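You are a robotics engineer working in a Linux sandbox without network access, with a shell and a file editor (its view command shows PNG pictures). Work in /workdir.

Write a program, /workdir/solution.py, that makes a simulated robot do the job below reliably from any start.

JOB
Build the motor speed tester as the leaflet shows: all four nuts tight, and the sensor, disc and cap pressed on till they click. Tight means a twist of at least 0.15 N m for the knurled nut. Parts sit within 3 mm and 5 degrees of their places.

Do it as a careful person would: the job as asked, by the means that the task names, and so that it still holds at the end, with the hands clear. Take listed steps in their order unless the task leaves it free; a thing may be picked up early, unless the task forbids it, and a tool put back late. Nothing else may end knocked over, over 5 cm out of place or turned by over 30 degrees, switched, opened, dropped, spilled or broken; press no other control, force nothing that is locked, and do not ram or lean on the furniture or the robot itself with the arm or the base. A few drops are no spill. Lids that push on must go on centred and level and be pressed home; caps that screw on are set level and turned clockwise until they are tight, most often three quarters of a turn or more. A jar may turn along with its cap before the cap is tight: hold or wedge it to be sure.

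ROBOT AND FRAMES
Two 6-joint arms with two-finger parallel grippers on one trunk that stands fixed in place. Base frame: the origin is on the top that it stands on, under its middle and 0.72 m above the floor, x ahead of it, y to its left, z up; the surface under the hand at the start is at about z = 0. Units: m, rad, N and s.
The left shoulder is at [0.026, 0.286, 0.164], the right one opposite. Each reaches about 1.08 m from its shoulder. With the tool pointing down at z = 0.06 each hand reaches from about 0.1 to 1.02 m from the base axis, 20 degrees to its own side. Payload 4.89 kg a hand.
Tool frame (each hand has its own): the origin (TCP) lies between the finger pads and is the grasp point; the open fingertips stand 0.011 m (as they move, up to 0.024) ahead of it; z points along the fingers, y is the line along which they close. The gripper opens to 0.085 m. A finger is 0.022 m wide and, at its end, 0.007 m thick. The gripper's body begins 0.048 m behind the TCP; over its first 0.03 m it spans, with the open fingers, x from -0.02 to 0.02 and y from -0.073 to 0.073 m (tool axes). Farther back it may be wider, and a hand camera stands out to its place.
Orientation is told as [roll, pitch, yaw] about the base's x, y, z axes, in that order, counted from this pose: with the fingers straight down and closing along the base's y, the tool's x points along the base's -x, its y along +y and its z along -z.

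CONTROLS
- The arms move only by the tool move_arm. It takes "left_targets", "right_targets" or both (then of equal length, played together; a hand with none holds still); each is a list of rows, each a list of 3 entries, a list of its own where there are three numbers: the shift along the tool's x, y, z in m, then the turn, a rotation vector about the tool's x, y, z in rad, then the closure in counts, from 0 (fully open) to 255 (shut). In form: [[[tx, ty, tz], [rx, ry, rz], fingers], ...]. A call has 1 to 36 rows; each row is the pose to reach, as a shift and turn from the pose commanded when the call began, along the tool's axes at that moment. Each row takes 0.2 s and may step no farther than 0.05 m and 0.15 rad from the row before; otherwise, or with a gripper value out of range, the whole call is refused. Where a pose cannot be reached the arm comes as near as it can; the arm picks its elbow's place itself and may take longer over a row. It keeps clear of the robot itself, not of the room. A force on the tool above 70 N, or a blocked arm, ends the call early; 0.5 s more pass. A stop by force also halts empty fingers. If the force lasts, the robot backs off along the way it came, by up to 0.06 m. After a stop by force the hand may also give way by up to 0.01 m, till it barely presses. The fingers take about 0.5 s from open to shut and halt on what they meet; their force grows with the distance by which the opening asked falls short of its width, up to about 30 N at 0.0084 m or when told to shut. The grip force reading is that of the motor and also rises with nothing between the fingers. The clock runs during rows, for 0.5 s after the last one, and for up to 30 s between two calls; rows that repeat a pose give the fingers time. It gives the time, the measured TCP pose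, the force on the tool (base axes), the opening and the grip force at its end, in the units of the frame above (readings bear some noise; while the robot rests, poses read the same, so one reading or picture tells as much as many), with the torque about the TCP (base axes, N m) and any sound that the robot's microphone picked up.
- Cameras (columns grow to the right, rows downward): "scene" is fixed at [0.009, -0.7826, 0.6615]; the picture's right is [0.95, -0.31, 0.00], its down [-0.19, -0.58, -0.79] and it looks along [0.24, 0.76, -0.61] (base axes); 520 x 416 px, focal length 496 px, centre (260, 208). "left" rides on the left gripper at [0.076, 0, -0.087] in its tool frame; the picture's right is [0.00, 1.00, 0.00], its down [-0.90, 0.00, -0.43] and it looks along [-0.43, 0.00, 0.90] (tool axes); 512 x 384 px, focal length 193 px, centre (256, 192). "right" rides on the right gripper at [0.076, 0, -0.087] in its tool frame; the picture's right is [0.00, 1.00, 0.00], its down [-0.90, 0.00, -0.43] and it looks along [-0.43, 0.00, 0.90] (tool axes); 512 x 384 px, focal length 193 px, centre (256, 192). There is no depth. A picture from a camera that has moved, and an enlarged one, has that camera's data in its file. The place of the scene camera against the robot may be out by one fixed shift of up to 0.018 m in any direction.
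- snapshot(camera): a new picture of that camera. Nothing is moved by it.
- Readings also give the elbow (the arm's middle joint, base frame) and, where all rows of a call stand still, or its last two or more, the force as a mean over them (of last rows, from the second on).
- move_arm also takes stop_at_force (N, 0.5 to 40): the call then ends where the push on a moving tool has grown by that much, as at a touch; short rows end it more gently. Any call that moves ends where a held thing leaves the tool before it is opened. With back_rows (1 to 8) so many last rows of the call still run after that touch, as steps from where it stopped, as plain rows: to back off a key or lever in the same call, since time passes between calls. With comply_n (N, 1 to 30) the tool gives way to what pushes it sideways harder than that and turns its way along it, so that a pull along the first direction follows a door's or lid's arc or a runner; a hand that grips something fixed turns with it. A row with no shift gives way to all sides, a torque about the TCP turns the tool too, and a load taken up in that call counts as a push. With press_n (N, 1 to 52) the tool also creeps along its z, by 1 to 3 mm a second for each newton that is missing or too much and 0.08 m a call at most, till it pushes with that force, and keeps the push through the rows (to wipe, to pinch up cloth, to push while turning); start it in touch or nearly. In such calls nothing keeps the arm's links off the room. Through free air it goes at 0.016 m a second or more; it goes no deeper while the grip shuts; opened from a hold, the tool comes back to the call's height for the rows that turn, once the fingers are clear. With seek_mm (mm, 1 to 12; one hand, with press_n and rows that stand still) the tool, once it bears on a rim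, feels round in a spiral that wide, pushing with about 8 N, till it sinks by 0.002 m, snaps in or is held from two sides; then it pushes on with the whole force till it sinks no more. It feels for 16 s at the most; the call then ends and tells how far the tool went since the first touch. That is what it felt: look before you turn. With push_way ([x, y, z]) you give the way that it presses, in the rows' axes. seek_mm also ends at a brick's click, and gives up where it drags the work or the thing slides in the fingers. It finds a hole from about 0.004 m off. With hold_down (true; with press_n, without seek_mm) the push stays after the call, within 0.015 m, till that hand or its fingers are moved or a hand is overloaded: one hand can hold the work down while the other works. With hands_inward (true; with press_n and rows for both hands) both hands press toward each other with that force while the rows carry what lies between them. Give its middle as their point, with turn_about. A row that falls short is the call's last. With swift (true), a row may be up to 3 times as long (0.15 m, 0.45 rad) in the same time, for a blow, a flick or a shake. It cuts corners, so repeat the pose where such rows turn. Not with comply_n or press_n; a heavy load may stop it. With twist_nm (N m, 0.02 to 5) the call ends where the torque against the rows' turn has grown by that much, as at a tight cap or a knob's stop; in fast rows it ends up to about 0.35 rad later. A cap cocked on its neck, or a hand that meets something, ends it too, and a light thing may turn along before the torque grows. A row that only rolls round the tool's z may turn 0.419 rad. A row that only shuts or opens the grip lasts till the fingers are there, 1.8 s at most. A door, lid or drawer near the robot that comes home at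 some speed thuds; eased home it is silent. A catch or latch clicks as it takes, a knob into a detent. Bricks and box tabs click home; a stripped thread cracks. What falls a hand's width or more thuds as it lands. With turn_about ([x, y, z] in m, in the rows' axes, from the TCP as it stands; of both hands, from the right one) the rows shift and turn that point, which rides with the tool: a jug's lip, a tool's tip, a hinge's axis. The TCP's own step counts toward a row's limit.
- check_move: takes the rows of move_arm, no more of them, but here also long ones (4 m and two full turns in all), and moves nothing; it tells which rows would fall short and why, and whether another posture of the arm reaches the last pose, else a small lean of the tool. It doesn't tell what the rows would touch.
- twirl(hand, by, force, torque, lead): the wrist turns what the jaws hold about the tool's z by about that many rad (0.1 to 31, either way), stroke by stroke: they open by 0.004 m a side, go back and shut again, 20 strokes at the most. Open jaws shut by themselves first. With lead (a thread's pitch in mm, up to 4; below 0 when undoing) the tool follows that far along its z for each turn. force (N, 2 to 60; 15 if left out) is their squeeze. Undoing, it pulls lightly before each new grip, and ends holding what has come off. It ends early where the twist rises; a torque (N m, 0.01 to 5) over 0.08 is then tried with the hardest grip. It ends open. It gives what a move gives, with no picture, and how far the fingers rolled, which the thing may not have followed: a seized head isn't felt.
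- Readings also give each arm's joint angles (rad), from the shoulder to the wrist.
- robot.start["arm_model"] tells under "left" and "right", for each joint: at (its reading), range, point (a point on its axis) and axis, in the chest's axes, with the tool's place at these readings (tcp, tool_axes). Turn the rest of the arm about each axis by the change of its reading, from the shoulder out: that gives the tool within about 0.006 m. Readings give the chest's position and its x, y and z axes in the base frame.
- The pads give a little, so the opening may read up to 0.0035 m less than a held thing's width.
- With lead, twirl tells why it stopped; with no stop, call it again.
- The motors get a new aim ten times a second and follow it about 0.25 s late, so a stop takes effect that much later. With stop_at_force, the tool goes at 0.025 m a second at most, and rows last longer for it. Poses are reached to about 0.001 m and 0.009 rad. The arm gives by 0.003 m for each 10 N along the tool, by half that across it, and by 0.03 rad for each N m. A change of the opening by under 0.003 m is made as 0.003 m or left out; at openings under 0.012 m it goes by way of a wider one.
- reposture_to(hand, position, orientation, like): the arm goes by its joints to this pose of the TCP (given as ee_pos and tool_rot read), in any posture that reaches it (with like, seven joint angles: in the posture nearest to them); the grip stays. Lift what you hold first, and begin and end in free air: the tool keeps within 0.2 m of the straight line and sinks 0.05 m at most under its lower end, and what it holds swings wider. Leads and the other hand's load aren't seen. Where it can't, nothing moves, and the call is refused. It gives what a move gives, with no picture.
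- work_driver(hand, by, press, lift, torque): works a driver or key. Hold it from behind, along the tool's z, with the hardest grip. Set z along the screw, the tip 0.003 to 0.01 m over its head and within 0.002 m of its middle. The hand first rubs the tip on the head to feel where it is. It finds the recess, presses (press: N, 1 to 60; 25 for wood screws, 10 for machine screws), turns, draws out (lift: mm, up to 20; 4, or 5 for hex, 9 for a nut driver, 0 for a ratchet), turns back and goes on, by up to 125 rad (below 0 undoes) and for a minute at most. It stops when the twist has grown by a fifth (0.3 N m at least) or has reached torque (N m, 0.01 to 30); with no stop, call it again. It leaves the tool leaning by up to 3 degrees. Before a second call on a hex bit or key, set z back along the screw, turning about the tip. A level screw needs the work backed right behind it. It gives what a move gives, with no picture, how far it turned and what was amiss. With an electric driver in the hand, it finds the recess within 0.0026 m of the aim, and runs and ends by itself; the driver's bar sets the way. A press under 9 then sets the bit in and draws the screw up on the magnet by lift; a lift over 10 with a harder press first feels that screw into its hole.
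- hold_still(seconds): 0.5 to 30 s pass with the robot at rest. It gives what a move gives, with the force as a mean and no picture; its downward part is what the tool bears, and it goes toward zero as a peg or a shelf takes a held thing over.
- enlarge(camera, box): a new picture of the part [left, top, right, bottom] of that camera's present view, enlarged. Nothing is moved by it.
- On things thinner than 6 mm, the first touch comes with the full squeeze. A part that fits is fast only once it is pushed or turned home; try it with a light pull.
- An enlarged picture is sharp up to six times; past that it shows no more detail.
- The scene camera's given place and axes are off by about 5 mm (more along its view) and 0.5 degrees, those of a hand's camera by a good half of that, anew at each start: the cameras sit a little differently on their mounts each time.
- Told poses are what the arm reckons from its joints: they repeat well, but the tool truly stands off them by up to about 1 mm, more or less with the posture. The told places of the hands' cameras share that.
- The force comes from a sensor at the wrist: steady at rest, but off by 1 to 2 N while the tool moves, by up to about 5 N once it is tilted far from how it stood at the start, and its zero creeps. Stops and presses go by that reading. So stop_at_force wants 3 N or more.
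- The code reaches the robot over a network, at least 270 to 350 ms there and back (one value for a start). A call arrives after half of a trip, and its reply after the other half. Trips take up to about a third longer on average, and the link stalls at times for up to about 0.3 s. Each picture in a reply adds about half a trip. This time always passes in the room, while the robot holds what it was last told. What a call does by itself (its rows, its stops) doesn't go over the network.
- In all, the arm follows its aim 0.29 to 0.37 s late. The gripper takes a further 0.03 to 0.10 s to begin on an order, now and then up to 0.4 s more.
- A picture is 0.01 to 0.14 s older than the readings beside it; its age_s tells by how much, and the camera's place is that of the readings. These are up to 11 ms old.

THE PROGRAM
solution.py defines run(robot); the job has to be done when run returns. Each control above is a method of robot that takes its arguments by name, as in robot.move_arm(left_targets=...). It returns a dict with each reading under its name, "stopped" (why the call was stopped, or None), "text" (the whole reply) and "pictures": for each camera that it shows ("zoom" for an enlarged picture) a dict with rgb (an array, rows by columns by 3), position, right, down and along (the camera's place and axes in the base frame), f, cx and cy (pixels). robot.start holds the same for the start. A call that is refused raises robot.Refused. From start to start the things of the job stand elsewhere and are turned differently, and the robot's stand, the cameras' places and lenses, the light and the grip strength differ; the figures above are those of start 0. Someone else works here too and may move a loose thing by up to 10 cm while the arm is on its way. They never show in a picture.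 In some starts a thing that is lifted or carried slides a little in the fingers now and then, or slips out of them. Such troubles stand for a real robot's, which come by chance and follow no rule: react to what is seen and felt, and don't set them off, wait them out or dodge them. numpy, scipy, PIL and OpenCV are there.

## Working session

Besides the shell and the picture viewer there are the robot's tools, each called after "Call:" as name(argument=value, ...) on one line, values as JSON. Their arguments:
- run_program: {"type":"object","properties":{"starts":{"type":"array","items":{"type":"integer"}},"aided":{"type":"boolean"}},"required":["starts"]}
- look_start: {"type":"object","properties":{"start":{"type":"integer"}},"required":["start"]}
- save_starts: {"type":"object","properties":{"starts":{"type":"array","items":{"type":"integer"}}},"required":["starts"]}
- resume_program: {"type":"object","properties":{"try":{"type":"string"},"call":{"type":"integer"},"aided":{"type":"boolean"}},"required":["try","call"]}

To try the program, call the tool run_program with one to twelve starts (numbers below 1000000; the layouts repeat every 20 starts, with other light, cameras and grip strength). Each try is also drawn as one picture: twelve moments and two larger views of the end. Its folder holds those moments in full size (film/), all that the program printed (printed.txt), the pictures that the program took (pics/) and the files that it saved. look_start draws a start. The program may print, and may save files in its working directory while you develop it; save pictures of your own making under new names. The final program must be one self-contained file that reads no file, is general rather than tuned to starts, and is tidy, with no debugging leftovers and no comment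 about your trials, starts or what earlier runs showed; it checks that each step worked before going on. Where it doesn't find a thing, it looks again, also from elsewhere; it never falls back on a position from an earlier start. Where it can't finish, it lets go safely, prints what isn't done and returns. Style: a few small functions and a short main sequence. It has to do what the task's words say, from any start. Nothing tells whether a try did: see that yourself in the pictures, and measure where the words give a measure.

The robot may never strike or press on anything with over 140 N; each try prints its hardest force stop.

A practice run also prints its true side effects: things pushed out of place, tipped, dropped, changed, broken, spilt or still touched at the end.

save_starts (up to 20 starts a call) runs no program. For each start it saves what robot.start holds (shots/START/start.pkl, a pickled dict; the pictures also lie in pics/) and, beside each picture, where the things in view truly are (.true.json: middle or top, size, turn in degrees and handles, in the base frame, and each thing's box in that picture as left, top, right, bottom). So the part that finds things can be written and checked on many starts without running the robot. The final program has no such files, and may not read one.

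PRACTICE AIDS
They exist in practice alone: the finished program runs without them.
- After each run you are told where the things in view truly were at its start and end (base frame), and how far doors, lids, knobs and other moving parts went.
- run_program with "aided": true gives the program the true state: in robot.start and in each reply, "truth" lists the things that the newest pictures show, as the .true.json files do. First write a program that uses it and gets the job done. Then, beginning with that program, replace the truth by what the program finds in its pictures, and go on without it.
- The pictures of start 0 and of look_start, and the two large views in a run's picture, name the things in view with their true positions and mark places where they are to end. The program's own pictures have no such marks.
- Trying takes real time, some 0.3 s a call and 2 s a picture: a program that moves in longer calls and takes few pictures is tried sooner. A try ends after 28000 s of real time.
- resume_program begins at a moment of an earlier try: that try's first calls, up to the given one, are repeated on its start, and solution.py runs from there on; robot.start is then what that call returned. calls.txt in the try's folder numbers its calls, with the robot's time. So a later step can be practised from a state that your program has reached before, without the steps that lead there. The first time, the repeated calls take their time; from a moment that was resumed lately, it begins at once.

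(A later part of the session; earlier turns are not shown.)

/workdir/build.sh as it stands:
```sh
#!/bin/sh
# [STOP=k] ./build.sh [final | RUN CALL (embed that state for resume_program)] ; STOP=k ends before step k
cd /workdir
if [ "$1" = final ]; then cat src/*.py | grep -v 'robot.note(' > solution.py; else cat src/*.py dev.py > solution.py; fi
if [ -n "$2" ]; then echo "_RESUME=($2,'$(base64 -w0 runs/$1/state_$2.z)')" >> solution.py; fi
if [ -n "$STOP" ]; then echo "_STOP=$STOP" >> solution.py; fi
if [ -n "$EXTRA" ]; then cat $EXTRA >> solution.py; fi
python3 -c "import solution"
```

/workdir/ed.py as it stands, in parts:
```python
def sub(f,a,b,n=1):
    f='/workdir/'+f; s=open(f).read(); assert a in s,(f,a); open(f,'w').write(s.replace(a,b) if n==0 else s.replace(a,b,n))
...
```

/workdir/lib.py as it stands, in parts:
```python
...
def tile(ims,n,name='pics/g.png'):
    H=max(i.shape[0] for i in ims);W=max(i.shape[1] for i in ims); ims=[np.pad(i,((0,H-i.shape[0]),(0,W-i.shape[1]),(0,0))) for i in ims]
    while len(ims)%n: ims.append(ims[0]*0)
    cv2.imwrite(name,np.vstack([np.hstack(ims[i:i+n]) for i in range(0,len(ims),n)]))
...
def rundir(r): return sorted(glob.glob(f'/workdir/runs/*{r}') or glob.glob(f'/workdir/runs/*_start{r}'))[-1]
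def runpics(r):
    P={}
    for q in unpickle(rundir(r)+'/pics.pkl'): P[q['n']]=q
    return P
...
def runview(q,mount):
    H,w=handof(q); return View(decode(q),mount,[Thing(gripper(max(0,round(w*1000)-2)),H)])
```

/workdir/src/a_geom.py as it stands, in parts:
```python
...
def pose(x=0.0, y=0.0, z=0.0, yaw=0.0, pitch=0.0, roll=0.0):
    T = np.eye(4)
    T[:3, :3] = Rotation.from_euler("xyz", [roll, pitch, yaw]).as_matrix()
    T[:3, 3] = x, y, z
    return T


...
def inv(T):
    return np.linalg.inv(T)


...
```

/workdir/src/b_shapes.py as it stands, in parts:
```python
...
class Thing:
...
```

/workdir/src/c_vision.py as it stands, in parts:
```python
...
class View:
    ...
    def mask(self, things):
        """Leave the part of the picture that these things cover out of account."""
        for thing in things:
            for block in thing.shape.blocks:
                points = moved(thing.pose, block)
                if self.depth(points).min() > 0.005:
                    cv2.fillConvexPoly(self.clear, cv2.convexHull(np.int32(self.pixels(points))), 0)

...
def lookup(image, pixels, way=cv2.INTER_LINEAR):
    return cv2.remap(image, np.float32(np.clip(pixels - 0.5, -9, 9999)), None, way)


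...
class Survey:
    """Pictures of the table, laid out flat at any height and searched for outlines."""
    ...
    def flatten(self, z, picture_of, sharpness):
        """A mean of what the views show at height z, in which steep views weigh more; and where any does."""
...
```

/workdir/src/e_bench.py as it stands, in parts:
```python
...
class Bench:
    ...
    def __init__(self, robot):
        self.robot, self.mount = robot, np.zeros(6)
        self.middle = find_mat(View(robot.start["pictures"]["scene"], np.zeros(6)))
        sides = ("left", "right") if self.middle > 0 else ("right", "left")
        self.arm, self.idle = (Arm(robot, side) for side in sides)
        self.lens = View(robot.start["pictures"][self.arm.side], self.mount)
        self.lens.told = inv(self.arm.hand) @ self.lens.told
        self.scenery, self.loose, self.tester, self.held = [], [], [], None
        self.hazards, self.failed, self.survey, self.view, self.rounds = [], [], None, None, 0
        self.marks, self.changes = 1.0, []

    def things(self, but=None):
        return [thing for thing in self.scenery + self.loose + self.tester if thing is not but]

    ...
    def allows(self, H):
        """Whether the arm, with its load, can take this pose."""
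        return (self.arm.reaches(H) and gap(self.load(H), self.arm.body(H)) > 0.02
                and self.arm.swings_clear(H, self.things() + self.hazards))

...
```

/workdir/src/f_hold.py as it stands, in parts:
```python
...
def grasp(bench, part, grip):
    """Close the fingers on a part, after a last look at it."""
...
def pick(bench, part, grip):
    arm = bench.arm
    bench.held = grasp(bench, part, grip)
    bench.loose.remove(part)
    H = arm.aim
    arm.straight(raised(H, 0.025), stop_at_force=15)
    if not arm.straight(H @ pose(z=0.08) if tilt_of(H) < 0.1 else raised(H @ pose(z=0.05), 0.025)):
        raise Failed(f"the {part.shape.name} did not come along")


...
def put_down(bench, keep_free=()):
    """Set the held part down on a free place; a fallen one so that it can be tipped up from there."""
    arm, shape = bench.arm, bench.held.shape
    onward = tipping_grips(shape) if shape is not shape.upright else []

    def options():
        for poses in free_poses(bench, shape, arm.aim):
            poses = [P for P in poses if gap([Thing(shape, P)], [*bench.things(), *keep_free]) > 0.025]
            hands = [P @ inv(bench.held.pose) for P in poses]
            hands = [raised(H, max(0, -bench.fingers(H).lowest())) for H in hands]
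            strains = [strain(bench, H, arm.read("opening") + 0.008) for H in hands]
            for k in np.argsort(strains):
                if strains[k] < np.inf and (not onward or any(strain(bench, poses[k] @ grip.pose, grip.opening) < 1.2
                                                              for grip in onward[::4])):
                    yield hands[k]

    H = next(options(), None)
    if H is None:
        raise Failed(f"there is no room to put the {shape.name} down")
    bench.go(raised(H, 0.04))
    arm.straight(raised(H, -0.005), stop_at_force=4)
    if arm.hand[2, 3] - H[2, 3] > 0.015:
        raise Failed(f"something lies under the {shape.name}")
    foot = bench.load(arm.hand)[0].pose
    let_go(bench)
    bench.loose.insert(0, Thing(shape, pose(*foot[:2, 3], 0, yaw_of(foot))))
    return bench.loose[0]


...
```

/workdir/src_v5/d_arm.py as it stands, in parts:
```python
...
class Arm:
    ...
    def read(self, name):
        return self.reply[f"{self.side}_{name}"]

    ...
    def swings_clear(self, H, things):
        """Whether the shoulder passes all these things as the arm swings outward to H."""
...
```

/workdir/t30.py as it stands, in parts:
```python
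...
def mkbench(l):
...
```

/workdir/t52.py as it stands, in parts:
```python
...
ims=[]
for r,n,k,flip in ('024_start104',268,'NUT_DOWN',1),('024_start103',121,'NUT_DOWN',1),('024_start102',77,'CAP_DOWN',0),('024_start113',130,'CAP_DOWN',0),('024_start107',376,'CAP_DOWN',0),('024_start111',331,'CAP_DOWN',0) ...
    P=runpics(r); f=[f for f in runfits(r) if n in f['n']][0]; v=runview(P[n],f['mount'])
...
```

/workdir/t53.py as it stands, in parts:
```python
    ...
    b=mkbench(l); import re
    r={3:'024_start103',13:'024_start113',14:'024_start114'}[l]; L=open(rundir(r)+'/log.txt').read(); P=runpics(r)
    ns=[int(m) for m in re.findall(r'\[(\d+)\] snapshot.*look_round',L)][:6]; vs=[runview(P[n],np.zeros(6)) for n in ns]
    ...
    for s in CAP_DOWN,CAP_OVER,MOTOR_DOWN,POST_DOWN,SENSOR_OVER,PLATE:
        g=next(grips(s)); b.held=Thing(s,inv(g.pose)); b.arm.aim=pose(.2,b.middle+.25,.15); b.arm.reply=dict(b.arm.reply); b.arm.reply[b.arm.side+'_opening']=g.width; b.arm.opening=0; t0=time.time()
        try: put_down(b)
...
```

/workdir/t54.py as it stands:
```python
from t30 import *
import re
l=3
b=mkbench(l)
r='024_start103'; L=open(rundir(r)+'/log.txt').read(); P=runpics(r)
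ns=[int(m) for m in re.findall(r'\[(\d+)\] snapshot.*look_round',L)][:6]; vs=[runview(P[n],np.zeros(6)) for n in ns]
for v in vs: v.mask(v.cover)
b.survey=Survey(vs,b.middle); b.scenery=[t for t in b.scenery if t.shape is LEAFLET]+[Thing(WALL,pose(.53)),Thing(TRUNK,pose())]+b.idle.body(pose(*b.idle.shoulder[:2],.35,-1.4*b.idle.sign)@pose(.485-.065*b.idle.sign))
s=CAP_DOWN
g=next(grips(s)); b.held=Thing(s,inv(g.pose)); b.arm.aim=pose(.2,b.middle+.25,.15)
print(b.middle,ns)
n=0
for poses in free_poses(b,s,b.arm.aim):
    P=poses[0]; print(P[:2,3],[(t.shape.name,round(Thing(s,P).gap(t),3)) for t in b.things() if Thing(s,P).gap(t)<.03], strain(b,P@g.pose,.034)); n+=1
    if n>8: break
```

```bash
cd /workdir && python3 - <<'E'
from ed import *
sub('src/e_bench.py','self.arm.swings_clear(H, self.things() + self.hazards))','self.arm.swings_clear(H, self.loose + self.tester + self.hazards))')
E
python3 t54.py; python3 t53.py | tail -18; cat ed.py; grep -n "TRUNK" -r src; cat x_trunk.py; ls runs/025*; cat runs/025*/printed.txt | head -40
```

```text
-0.19999999999999907 [4, 6, 8, 10, 12, 14]
[0.15 0.12] [] 0.46707465522658376
[0.15  0.105] [] 0.46438412315790234
[0.3   0.015] [] inf
[0.3  0.03] [] 0.8003297976614768
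[0.315 0.03 ] [] 0.7819019710026593
[0.315 0.015] [('peg board', np.float64(0.021))] inf
[ 0.33  -0.105] [('peg board', np.float64(0.03))] 0.88427872902634
[0.165 0.12 ] [] 0.3702812240704462
[0.3 0. ] [] inf
3 cap [0.15 0.12] 60 0.5
3 cap [0.15 0.12] 60 0.8
3 motor [0.18 0.12] 30 0.5
3 post [0.15 0.09] 60 0.2
3 sensor [0.15 0.12] 60 0.4
3 top plate there is no room to put the top plate down 0.1
13 cap [0.15  0.205] 30 1.2
13 cap [0.225 0.115] 30 1.1
13 motor [0.24 0.01] 90 0.2
13 post [0.225 0.085] -90 0.3
13 sensor [0.15 0.22] 30 0.3
13 top plate there is no room to put the top plate down 0.1
14 cap [0.225 0.72 ] 90 0.6
14 cap [0.225 0.72 ] 90 0.3
14 motor [0.24 0.69] 90 0.2
14 post [0.225 0.69 ] 90 0.2
14 sensor [0.225 0.72 ] 90 0.4
14 top plate there is no room to put the top plate down 0.1
def sub(f,a,b,n=1):
    f='/workdir/'+f; s=open(f).read(); assert a in s,(f,a); open(f,'w').write(s.replace(a,b) if n==0 else s.replace(a,b,n))
def between(f,a,b,new):
    f='/workdir/'+f; s=open(f).read(); i=s.index(a); j=s.index(b,i+1) if b else len(s); open(f,'w').write(s[:i]+new+s[j:])
src/b_shapes.py:197:TRUNK = Shape("trunk", [prism(oblong(80, 300, -60), 0, 600)])
src/e_bench.py:144:            self.scenery = [wall, Thing(TRUNK, pose())] + self.idle.body(self.idle.hand) + leaflets
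def run(robot):
    b=Bench(robot); arm=b.arm; b.idle.stand_aside(); arm.travel(sum(arm.way(pose(.35,0,.2),.3),[]))
    for lean in 0,.5,.9:
      for z in .03,.12,.25:
        out=[]
        for y in -.15,-.075,0,.075,.15:
            path=[pose(.35,y,z,PI,lean)@pose(yaw=0)]+[pose(x,y,z,PI,lean) for x in np.arange(.33,-.1,-.015)]
            # keep the wrist's roll moderate: same lean, hand turned half round
            path=[P@pose(yaw=PI) for P in path]
            t=robot.check_move(**arm.rows(path))['text']
            m=re.search(r'row (\d+): ([^;)]*)',t)
            out.append((y,round(path[int(m[1])-1][0,3],3),m[2][-12:]) if m else (y,None))
        print(lean,z,out)
    print(t)
calls.txt
film
film.png
pics
printed.txt
solution.py
0 0.03 [(-0.15, None), (-0.075, np.float64(0.045), "robot's body"), (0, np.float64(0.09), "robot's body"), (0.075, np.float64(0.045), "robot's body"), (0.15, np.float64(0.03), "robot's body")]
0 0.12 [(-0.15, None), (-0.075, np.float64(0.015), "robot's body"), (0, np.float64(0.075), "robot's body"), (0.075, np.float64(0.015), "robot's body"), (0.15, np.float64(-0.0), "robot's body")]
0 0.25 [(-0.15, None), (-0.075, np.float64(-0.03), "robot's body"), (0, np.float64(0.045), "robot's body"), (0.075, np.float64(-0.03), "robot's body"), (0.15, np.float64(-0.045), "robot's body")]
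0.5 0.03 [(-0.15, np.float64(0.21), "robot's body"), (-0.075, np.float64(0.075), "robot's body"), (0, np.float64(0.165), "robot's body"), (0.075, np.float64(0.15), "robot's body"), (0.15, np.float64(0.15), "robot's body")]
0.5 0.12 [(-0.15, None), (-0.075, np.float64(0.045), "robot's body"), (0, np.float64(0.135), "robot's body"), (0.075, np.float64(0.12), "robot's body"), (0.15, np.float64(0.135), "robot's body")]
0.5 0.25 [(-0.15, None), (-0.075, np.float64(0.015), "robot's body"), (0, np.float64(0.09), "robot's body"), (0.075, np.float64(0.09), "robot's body"), (0.15, np.float64(0.09), "robot's body")]
0.9 0.03 [(-0.15, np.float64(0.195), "robot's body"), (-0.075, np.float64(0.105), "robot's body"), (0, np.float64(0.24), "robot's body"), (0.075, np.float64(0.255), "robot's body"), (0.15, np.float64(0.255), "robot's body")]
0.9 0.12 [(-0.15, None), (-0.075, np.float64(0.075), "robot's body"), (0, np.float64(0.225), "robot's body"), (0.075, np.float64(0.225), "robot's body"), (0.15, np.float64(0.225), "robot's body")]
0.9 0.25 [(-0.15, None), (-0.075, np.float64(0.045), "robot's body"), (0, np.float64(0.18), "robot's body"), (0.075, np.float64(0.18), "robot's body"), (0.15, np.float64(0.18), "robot's body")]
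right hand would fall short: row 12, 13, 14, 15, 16, 17, 18, 19, 20, 21, 22, 23, 24, 25, 26, 27, 28, 29, 30 (row 12: the arm would meet the robot's body; short by 0.014 m and 0.0 rad; no clear posture reaches the last pose from here; it does with the tool turned by [-0.227, 0.367, -0.297] rad about the base axes)
```

```bash
cd /workdir && cat > t55.py <<'E'
from t30 import *
import re
ims=[]
for l,r in (3,'024_start103'),(13,'024_start113'),(14,'024_start114'),(2,'024_start102'):
    b=mkbench(l); L=open(rundir(r)+'/log.txt').read(); P=runpics(r)
    ns=[int(m) for m in re.findall(r'\[(\d+)\] snapshot.*look_round',L)][:6]; vs=[runview(P[n],np.zeros(6)) for n in ns]
    for v in vs: v.mask(v.cover)
    S=Survey(vs,b.middle)
    col=S.flatten(0.0,lambda v,at:lookup(v.colour,at),8)[0]
    edges, seen = S.edges(0.0)
    bare = seen & (np.linalg.norm(cv2.blur(edges, (2, 2)), axis=2) < 0.4)
    im=np.uint8(col[...,::-1]).copy(); im[~bare]=im[~bare]//2+np.uint8([0,0,120]); ims.append(im)
tile(ims,4)
E
python3 t55.py
```

```text
(no output)
```

View /workdir/pics/g.png

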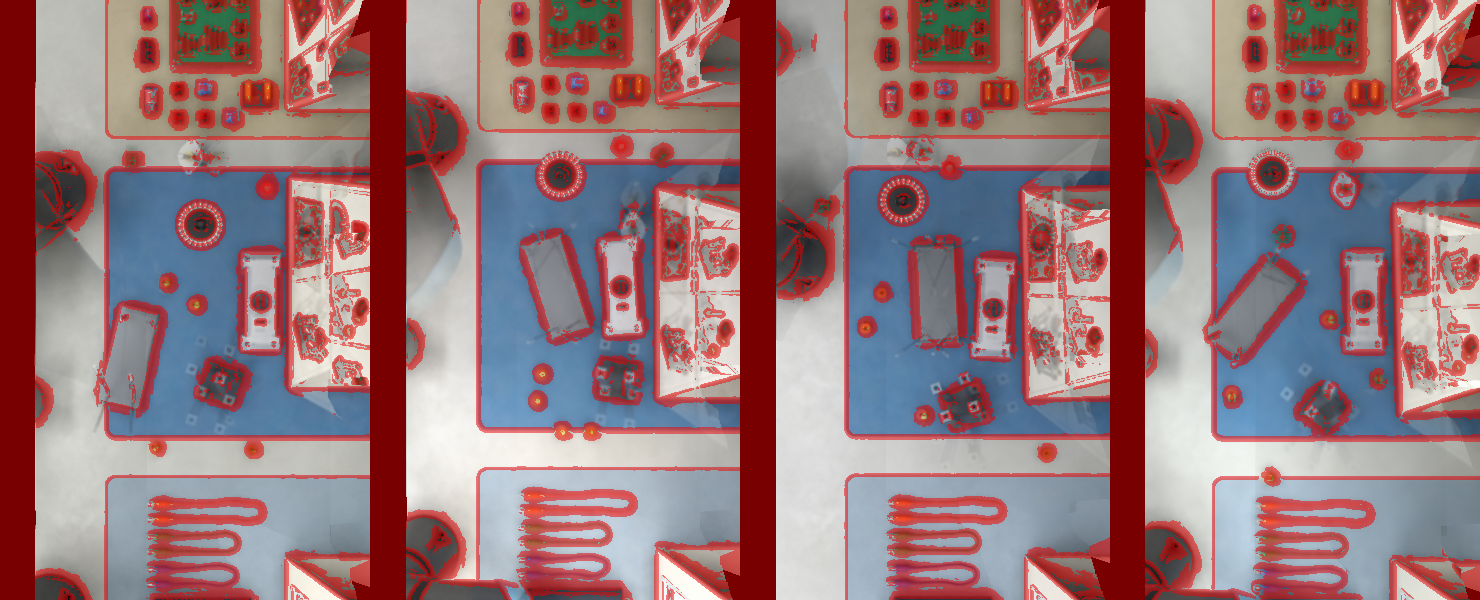

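```bash
cd /workdir && cat runs/022_start66/printed.txt; grep -n "##" runs/022_start66/log.txt | grep -A25 -B8 -m1 "FAILED" | cut -c1-230; cat fl.py ng.py lg.py
```

```text
While at the top plate: the top plate is no longer there.
While at the top plate: there is no room to put the top plate down.
While at the top plate: there is no room to put the top plate down.
While at the top plate: the part slipped out of the fingers.
Not fitted: top plate, nut, nut, nut, nut, motor, sensor, disc, cap
288:## M turned_posts [139] <post [368.6, 455.3, 13.6] yaw20.9 tilt0.0 s0.98> d [0.1, 0.2, 0.0] [0.0, 0.0, -0.1]
290:## M turned_posts [140] <post [322.0, 437.4, 13.6] yaw20.6 tilt0.0 s0.98> d [0.2, 0.2, 0.0] [0.0, 0.0, -0.3]
292:## M turned_posts [141] <post [312.1, 604.9, 13.6] yaw110.3 tilt0.0 s0.98> d [-0.0, -0.1, 0.0] [0.0, 0.0, -0.3]
294:## M turned_posts [142] <post [265.4, 587.3, 13.6] yaw110.3 tilt0.0 s1.00> d [0.2, 0.2, 0.0] [0.0, 0.0, 0.0]
295:## STEP 5 top plate after call 142 t 313.6
299:## M inspect [144] <top plate [142.1, 728.1, -0.6] yaw101.9 tilt0.1 s1.00> d [1.0, -0.3, -0.6] [0.0, 0.1, -0.7]
300:## KEY top plate [0.92, 0.0]
306:## M grasp [147] <top plate [146.2, 728.6, -0.6] yaw100.6 tilt0.1 s0.13> d [-0.3, -4.1, -0.0] [-0.0, -0.0, -1.3]
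307:## FAILED the top plate is no longer there
333:## M inspect [163] <base [317.1, 521.2, -0.2] yaw110.8 tilt0.0 s0.97> d [-0.1, -0.0, 0.2] [0.0, 0.0, -0.0]
334:## STOCK peg b(398,731)0.85 top p(106,649)0.88 nut(420,643)0.91 nut(370,837)0.90 nut(312,847)0.89 nut(322,709)0.89 motor(380,325)0.67 senso(168,311)0.68 disc(270,313)0.52 cap(200,415)0.83
338:## M follow_tester [165] <base [317.1, 521.3, -0.2] yaw110.8 tilt0.0 s0.96> d [0.1, -0.1, 0.1] [0.0, 0.0, -0.0]
340:## M turned_posts [166] <post [368.7, 455.2, 13.8] yaw20.8 tilt0.0 s0.96> d [0.1, 0.2, 0.0] [0.0, 0.0, -0.1]
342:## M turned_posts [167] <post [322.1, 437.4, 13.8] yaw20.3 tilt0.0 s0.98> d [0.3, 0.2, 0.0] [0.0, 0.0, -0.5]
344:## M turned_posts [168] <post [312.2, 604.8, 13.8] yaw110.4 tilt0.0 s0.98> d [-0.1, -0.0, 0.0] [0.0, 0.0, -0.2]
346:## M turned_posts [169] <post [265.5, 587.1, 13.8] yaw110.6 tilt0.0 s1.00> d [0.1, 0.2, 0.0] [0.0, 0.0, 0.3]
347:## STEP 5 top plate after call 169 t 366.8
351:## M inspect [171] <top plate [311.1, 521.5, 98.5] yaw110.8 tilt0.0 s0.43> d [2.3, 5.5, -5.3] [0.0, 0.0, -0.0]
355:## M inspect [173] <top plate [314.1, 514.3, 98.4] yaw110.8 tilt0.0 s0.49> d [-5.5, 5.3, -5.5] [0.0, 0.0, -0.0]
359:## M inspect [175] <top plate [105.4, 650.0, -0.8] yaw102.2 tilt0.1 s1.00> d [1.1, 0.3, -0.8] [0.1, 0.1, -0.3]
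360:## KEY top plate [0.92, -0.01]
366:## M grasp [178] <top plate [105.7, 650.1, -0.8] yaw102.2 tilt0.1 s1.00> d [0.0, -0.3, 0.0] [-0.0, 0.0, -0.0]
377:## FAILED there is no room to put the top plate down
401:## M inspect [198] <base [317.1, 521.3, -0.2] yaw110.8 tilt0.0 s0.87> d [-0.0, -0.0, -0.0] [0.0, 0.0, 0.0]
402:## STOCK peg b(398,731)0.84 nut(322,709)0.90 nut(420,643)0.90 nut(370,837)0.89 nut(312,847)0.89 motor(380,325)0.52 senso(340,-33)0.33 disc(270,313)0.60 cap(200,413)0.80
403:## FAILED there is no room to put the top plate down
426:## FAILED the part slipped out of the fingers
import sys,re
run=sys.argv[1]
for s in sys.argv[2:]:
    print('===',s)
    for l in open(f'runs/{run}_start{s}/log.txt'):
        if not l.startswith('##') or re.match('## (M|STOCK|KEY|CAL|FAILED|GATH)',l): continue
        l=l[3:].strip().replace('.0,',',').replace('.0]',']')
        if l.startswith('RECOG') and ' None ' in l:
            m=re.search(r"\[\('(\w+)', ([\d.]+)",l)
            if not m or float(m[2])<.55: continue
        if l.startswith('LANDED'):
            l=l.split('changes')[0]
            if l.count('(')>1: l=l[:12]+' '.join(x for x in re.findall(r'\(\[.*?\], \d+\)',l) if not x.endswith(' 0)'))
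        if l.startswith('RECOVERED'): l=l.split('[')[0]
        print(l[:150])
import re,sys,glob
for f in sorted(glob.glob(f'runs/{sys.argv[1]}_start*/log.txt')):
    L=open(f).read().split('\n')
    for i,l in enumerate(L):
        if l.startswith('## FAILED') and sys.argv[2] in l:
            c=L[i-2]; r=L[i-1]
            m=re.search(r'ee_pos: (\[.*?\]) \| tool_rot: (\[.*?\])',r)
            extra=[x for x in r.split(' | ') if not re.match(r'\s*(time|ee_pos|tool_rot|force|wrist|opening|grip|Picture|picture)',x)]
            print(f[9:17],c.split()[0],re.search('<(.*?)>',c)[1] if '<' in c else c[:50],m and m[1],m and m[2],' '.join(extra)[:150])
# lg.py run from to : compact log
import sys,re,glob
d=sorted(glob.glob(f'/workdir/runs/*{sys.argv[1]}') or glob.glob(f'/workdir/runs/*_start{sys.argv[1]}'))[-1]
a,b=int(sys.argv[2]),int(sys.argv[3]); n=0
for l in open(d+'/log.txt'):
    m=re.match(r'\[(\d+)\]',l)
    if m: n=int(m[1])
    if a<=n<=b:
        l=re.sub(r"\| (right|left) joints allow[^|]*",'',l.rstrip()); l=re.sub(r" cpu=\d+( rss=\d+)?|'(right|left)_targets': |move_arm |ee_pos: |tool_|wrist_|; the commanded pose now lies on the row's line, as far along as the tool got| \((right|left) hand\)|'",'',l)
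        l=l.replace('the force on the tool changed by as much as was asked','TOUCH').replace(', ',',').replace(' | ','|').replace('[0.','[.').replace(',0.',',.').replace('-0.','-.')  if not l.startswith('##') else l
        print(l[:420])
```

```bash
cd /workdir && python3 - <<'E'
from ed import *
sub('src/f_hold.py','''    bench.held = grasp(bench, part, grip)
    bench.loose.remove(part)
''','''    bench.held, bench.source = grasp(bench, part, grip), part
    bench.loose.remove(part)
''')
sub('src/f_hold.py','''                    yield hands[k]

''','''                    yield hands[k]
        if bench.source.shape is shape and not keep_free:
            yield bench.source.pose @ inv(bench.held.pose)

''')
sub('src/f_hold.py','''    """Set the held part down on a free place; a fallen one so that it can be tipped up from there."""''','''    """Set the held part down on a free place, else where it came from. A fallen one needs room to be tipped up."""''')
sub('src/e_bench.py','''        self.marks, self.changes = 1.0, []''','''        self.marks, self.changes, self.source = 1.0, [], None''')
sub('t53.py','b.held=Thing(s,inv(g.pose));','b.held=Thing(s,inv(g.pose)); b.source=Thing(s,pose(.4,0));')
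E
python3 t53.py; time python3 t51.py motor | tail -20
```

```text
POST_DOWN [[np.float64(1.0), np.float64(0.7), np.float64(6.8), 'put', np.float64(34.3), np.float64(0.64)], [np.float64(1.1), np.float64(0.7), np.float64(7.0), 'put', np.float64(32.9), np.float64(0.74)]]
MOTOR_DOWN [[np.float64(8.8), np.float64(7.7), np.float64(2.3), 'put', np.float64(9.3), np.float64(0.62)], [np.float64(9.0), np.float64(7.7), np.float64(4.8), 'put', np.float64(7.9), np.float64(0.72)]]
NUT_LEANING [[np.float64(3.9), np.float64(3.0), np.float64(6.9), 'put', np.float64(-0.7), np.float64(0.28)], [np.float64(4.1), np.float64(3.1), np.float64(6.9), 'put', np.float64(-2.5), np.float64(0.38)]]
NUT_DOWN [[np.float64(3.8), np.float64(3.2), np.float64(6.9), 'put', np.float64(-1.2), np.float64(0.64)], [np.float64(3.9), np.float64(3.2), np.float64(6.9), 'put', np.float64(-2.6), np.float64(0.74)]]
NUT_OVER [[np.float64(1.3), np.float64(0.7), np.float64(6.9), 'put', np.float64(0.4), np.float64(0.64)], [np.float64(1.4), np.float64(0.7), np.float64(7.0), 'put', np.float64(-1.0), np.float64(0.74)]]
CAP_DOWN [[np.float64(6.5), np.float64(4.7), np.float64(7.1), 'put', np.float64(-0.2), np.float64(0.64)], [np.float64(6.8), np.float64(4.7), np.float64(7.0), 'put', np.float64(-1.6), np.float64(0.74)]]
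CAP_OVER [[np.float64(3.5), np.float64(1.7), np.float64(7.0), 'put', np.float64(2.3), np.float64(0.64)], [np.float64(3.8), np.float64(1.7), np.float64(7.1), 'put', np.float64(0.9), np.float64(0.74)]]
SENSOR_LEANING [[np.float64(5.4), np.float64(4.1), np.float64(7.0), 'put', np.float64(4.4), np.float64(0.2)], [np.float64(5.6), np.float64(4.2), np.float64(7.0), 'put', np.float64(2.5), np.float64(0.3)]]
SENSOR_DOWN [[np.float64(4.5), np.float64(3.7), np.float64(7.0), 'put', np.float64(2.3), np.float64(0.64)], [np.float64(4.7), np.float64(3.7), np.float64(7.0), 'put', np.float64(0.9), np.float64(0.74)]]
SENSOR_STEEP [[np.float64(8.8), np.float64(7.9), np.float64(7.0), 'put', np.float64(4.1), np.float64(0.32)], [np.float64(9.0), np.float64(8.1), np.float64(7.0), 'put', np.float64(2.3), np.float64(0.42)]]
SENSOR_ON_END [[np.float64(7.3), np.float64(6.7), np.float64(7.0), 'put', np.float64(2.3), np.float64(0.64)], [np.float64(7.4), np.float64(6.7), np.float64(7.0), 'put', np.float64(0.9), np.float64(0.74)]]
SENSOR_OVER [[np.float64(2.5), np.float64(1.7), np.float64(7.0), 'put', np.float64(0.3), np.float64(0.64)], [np.float64(2.7), np.float64(1.7), np.float64(7.0), 'put', np.float64(-1.1), np.float64(0.74)]]
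3 cap [0.15 0.12] 60 0.6
3 cap [0.15 0.12] 60 0.9
3 motor [0.18 0.12] 30 0.6
3 post [0.15 0.09] 60 0.2
3 sensor [0.15 0.12] 60 0.4
3 top plate [0.4 0. ] 0 0.2
13 cap [0.15  0.205] 30 1.3
13 cap [0.225 0.115] 30 1.0
13 motor [0.24 0.01] 90 0.2
13 post [0.225 0.085] -90 0.3
13 sensor [0.15 0.22] 30 0.3
13 top plate [0.4 0. ] 0 0.1
14 cap [0.225 0.72 ] 90 0.6
14 cap [0.225 0.72 ] 90 0.4
14 motor [0.24 0.69] 90 0.3
14 post [0.225 0.69 ] 90 0.2
14 sensor [0.225 0.72 ] 90 0.4
14 top plate [0.4 0. ] 0 0.1
100 73 motor [0.259, -0.015, 0.027] 80 [('MOTOR_DOWN', 0.74, 120, 10, 9)] 1.0
102 221 motor [0.412, 0.043, 0.02] 88 [('MOTOR_DOWN', 0.74, 4, 2, 3)] 1.1
103 264 motor [0.192, -0.39, 0.02] 88 [] 0.9
104 157 motor [0.268, -0.089, 0.02] 88 [('MOTOR_DOWN', 0.7, -90, 1, 4)] 1.0
107 272 motor [0.469, -0.033, 0.02] 88 [('MOTOR_DOWN', 0.73, -27, -1, 1)] 1.0
111 367 motor [0.31, -0.156, 0.02] 88 [('MOTOR_DOWN', 0.64, 61, 0, 2)] 1.0
113 309 motor [0.178, -0.306, 0.027] 80 [] 0.8
114 275 motor [0.356, 0.421, 0.033] 86 [('MOTOR_DOWN', 0.79, 71, 13, 9)] 1.1
118 57 motor [0.25, -0.254, 0.059] 0 [('motor', 0.99, 50, 0, 0)] 1.0
real	0m10.149s
user	0m9.851s
sys	0m0.318s
```

```bash
cd /workdir && EXTRA=x_fall2.py ./build.sh
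```

```text
(no output)
```

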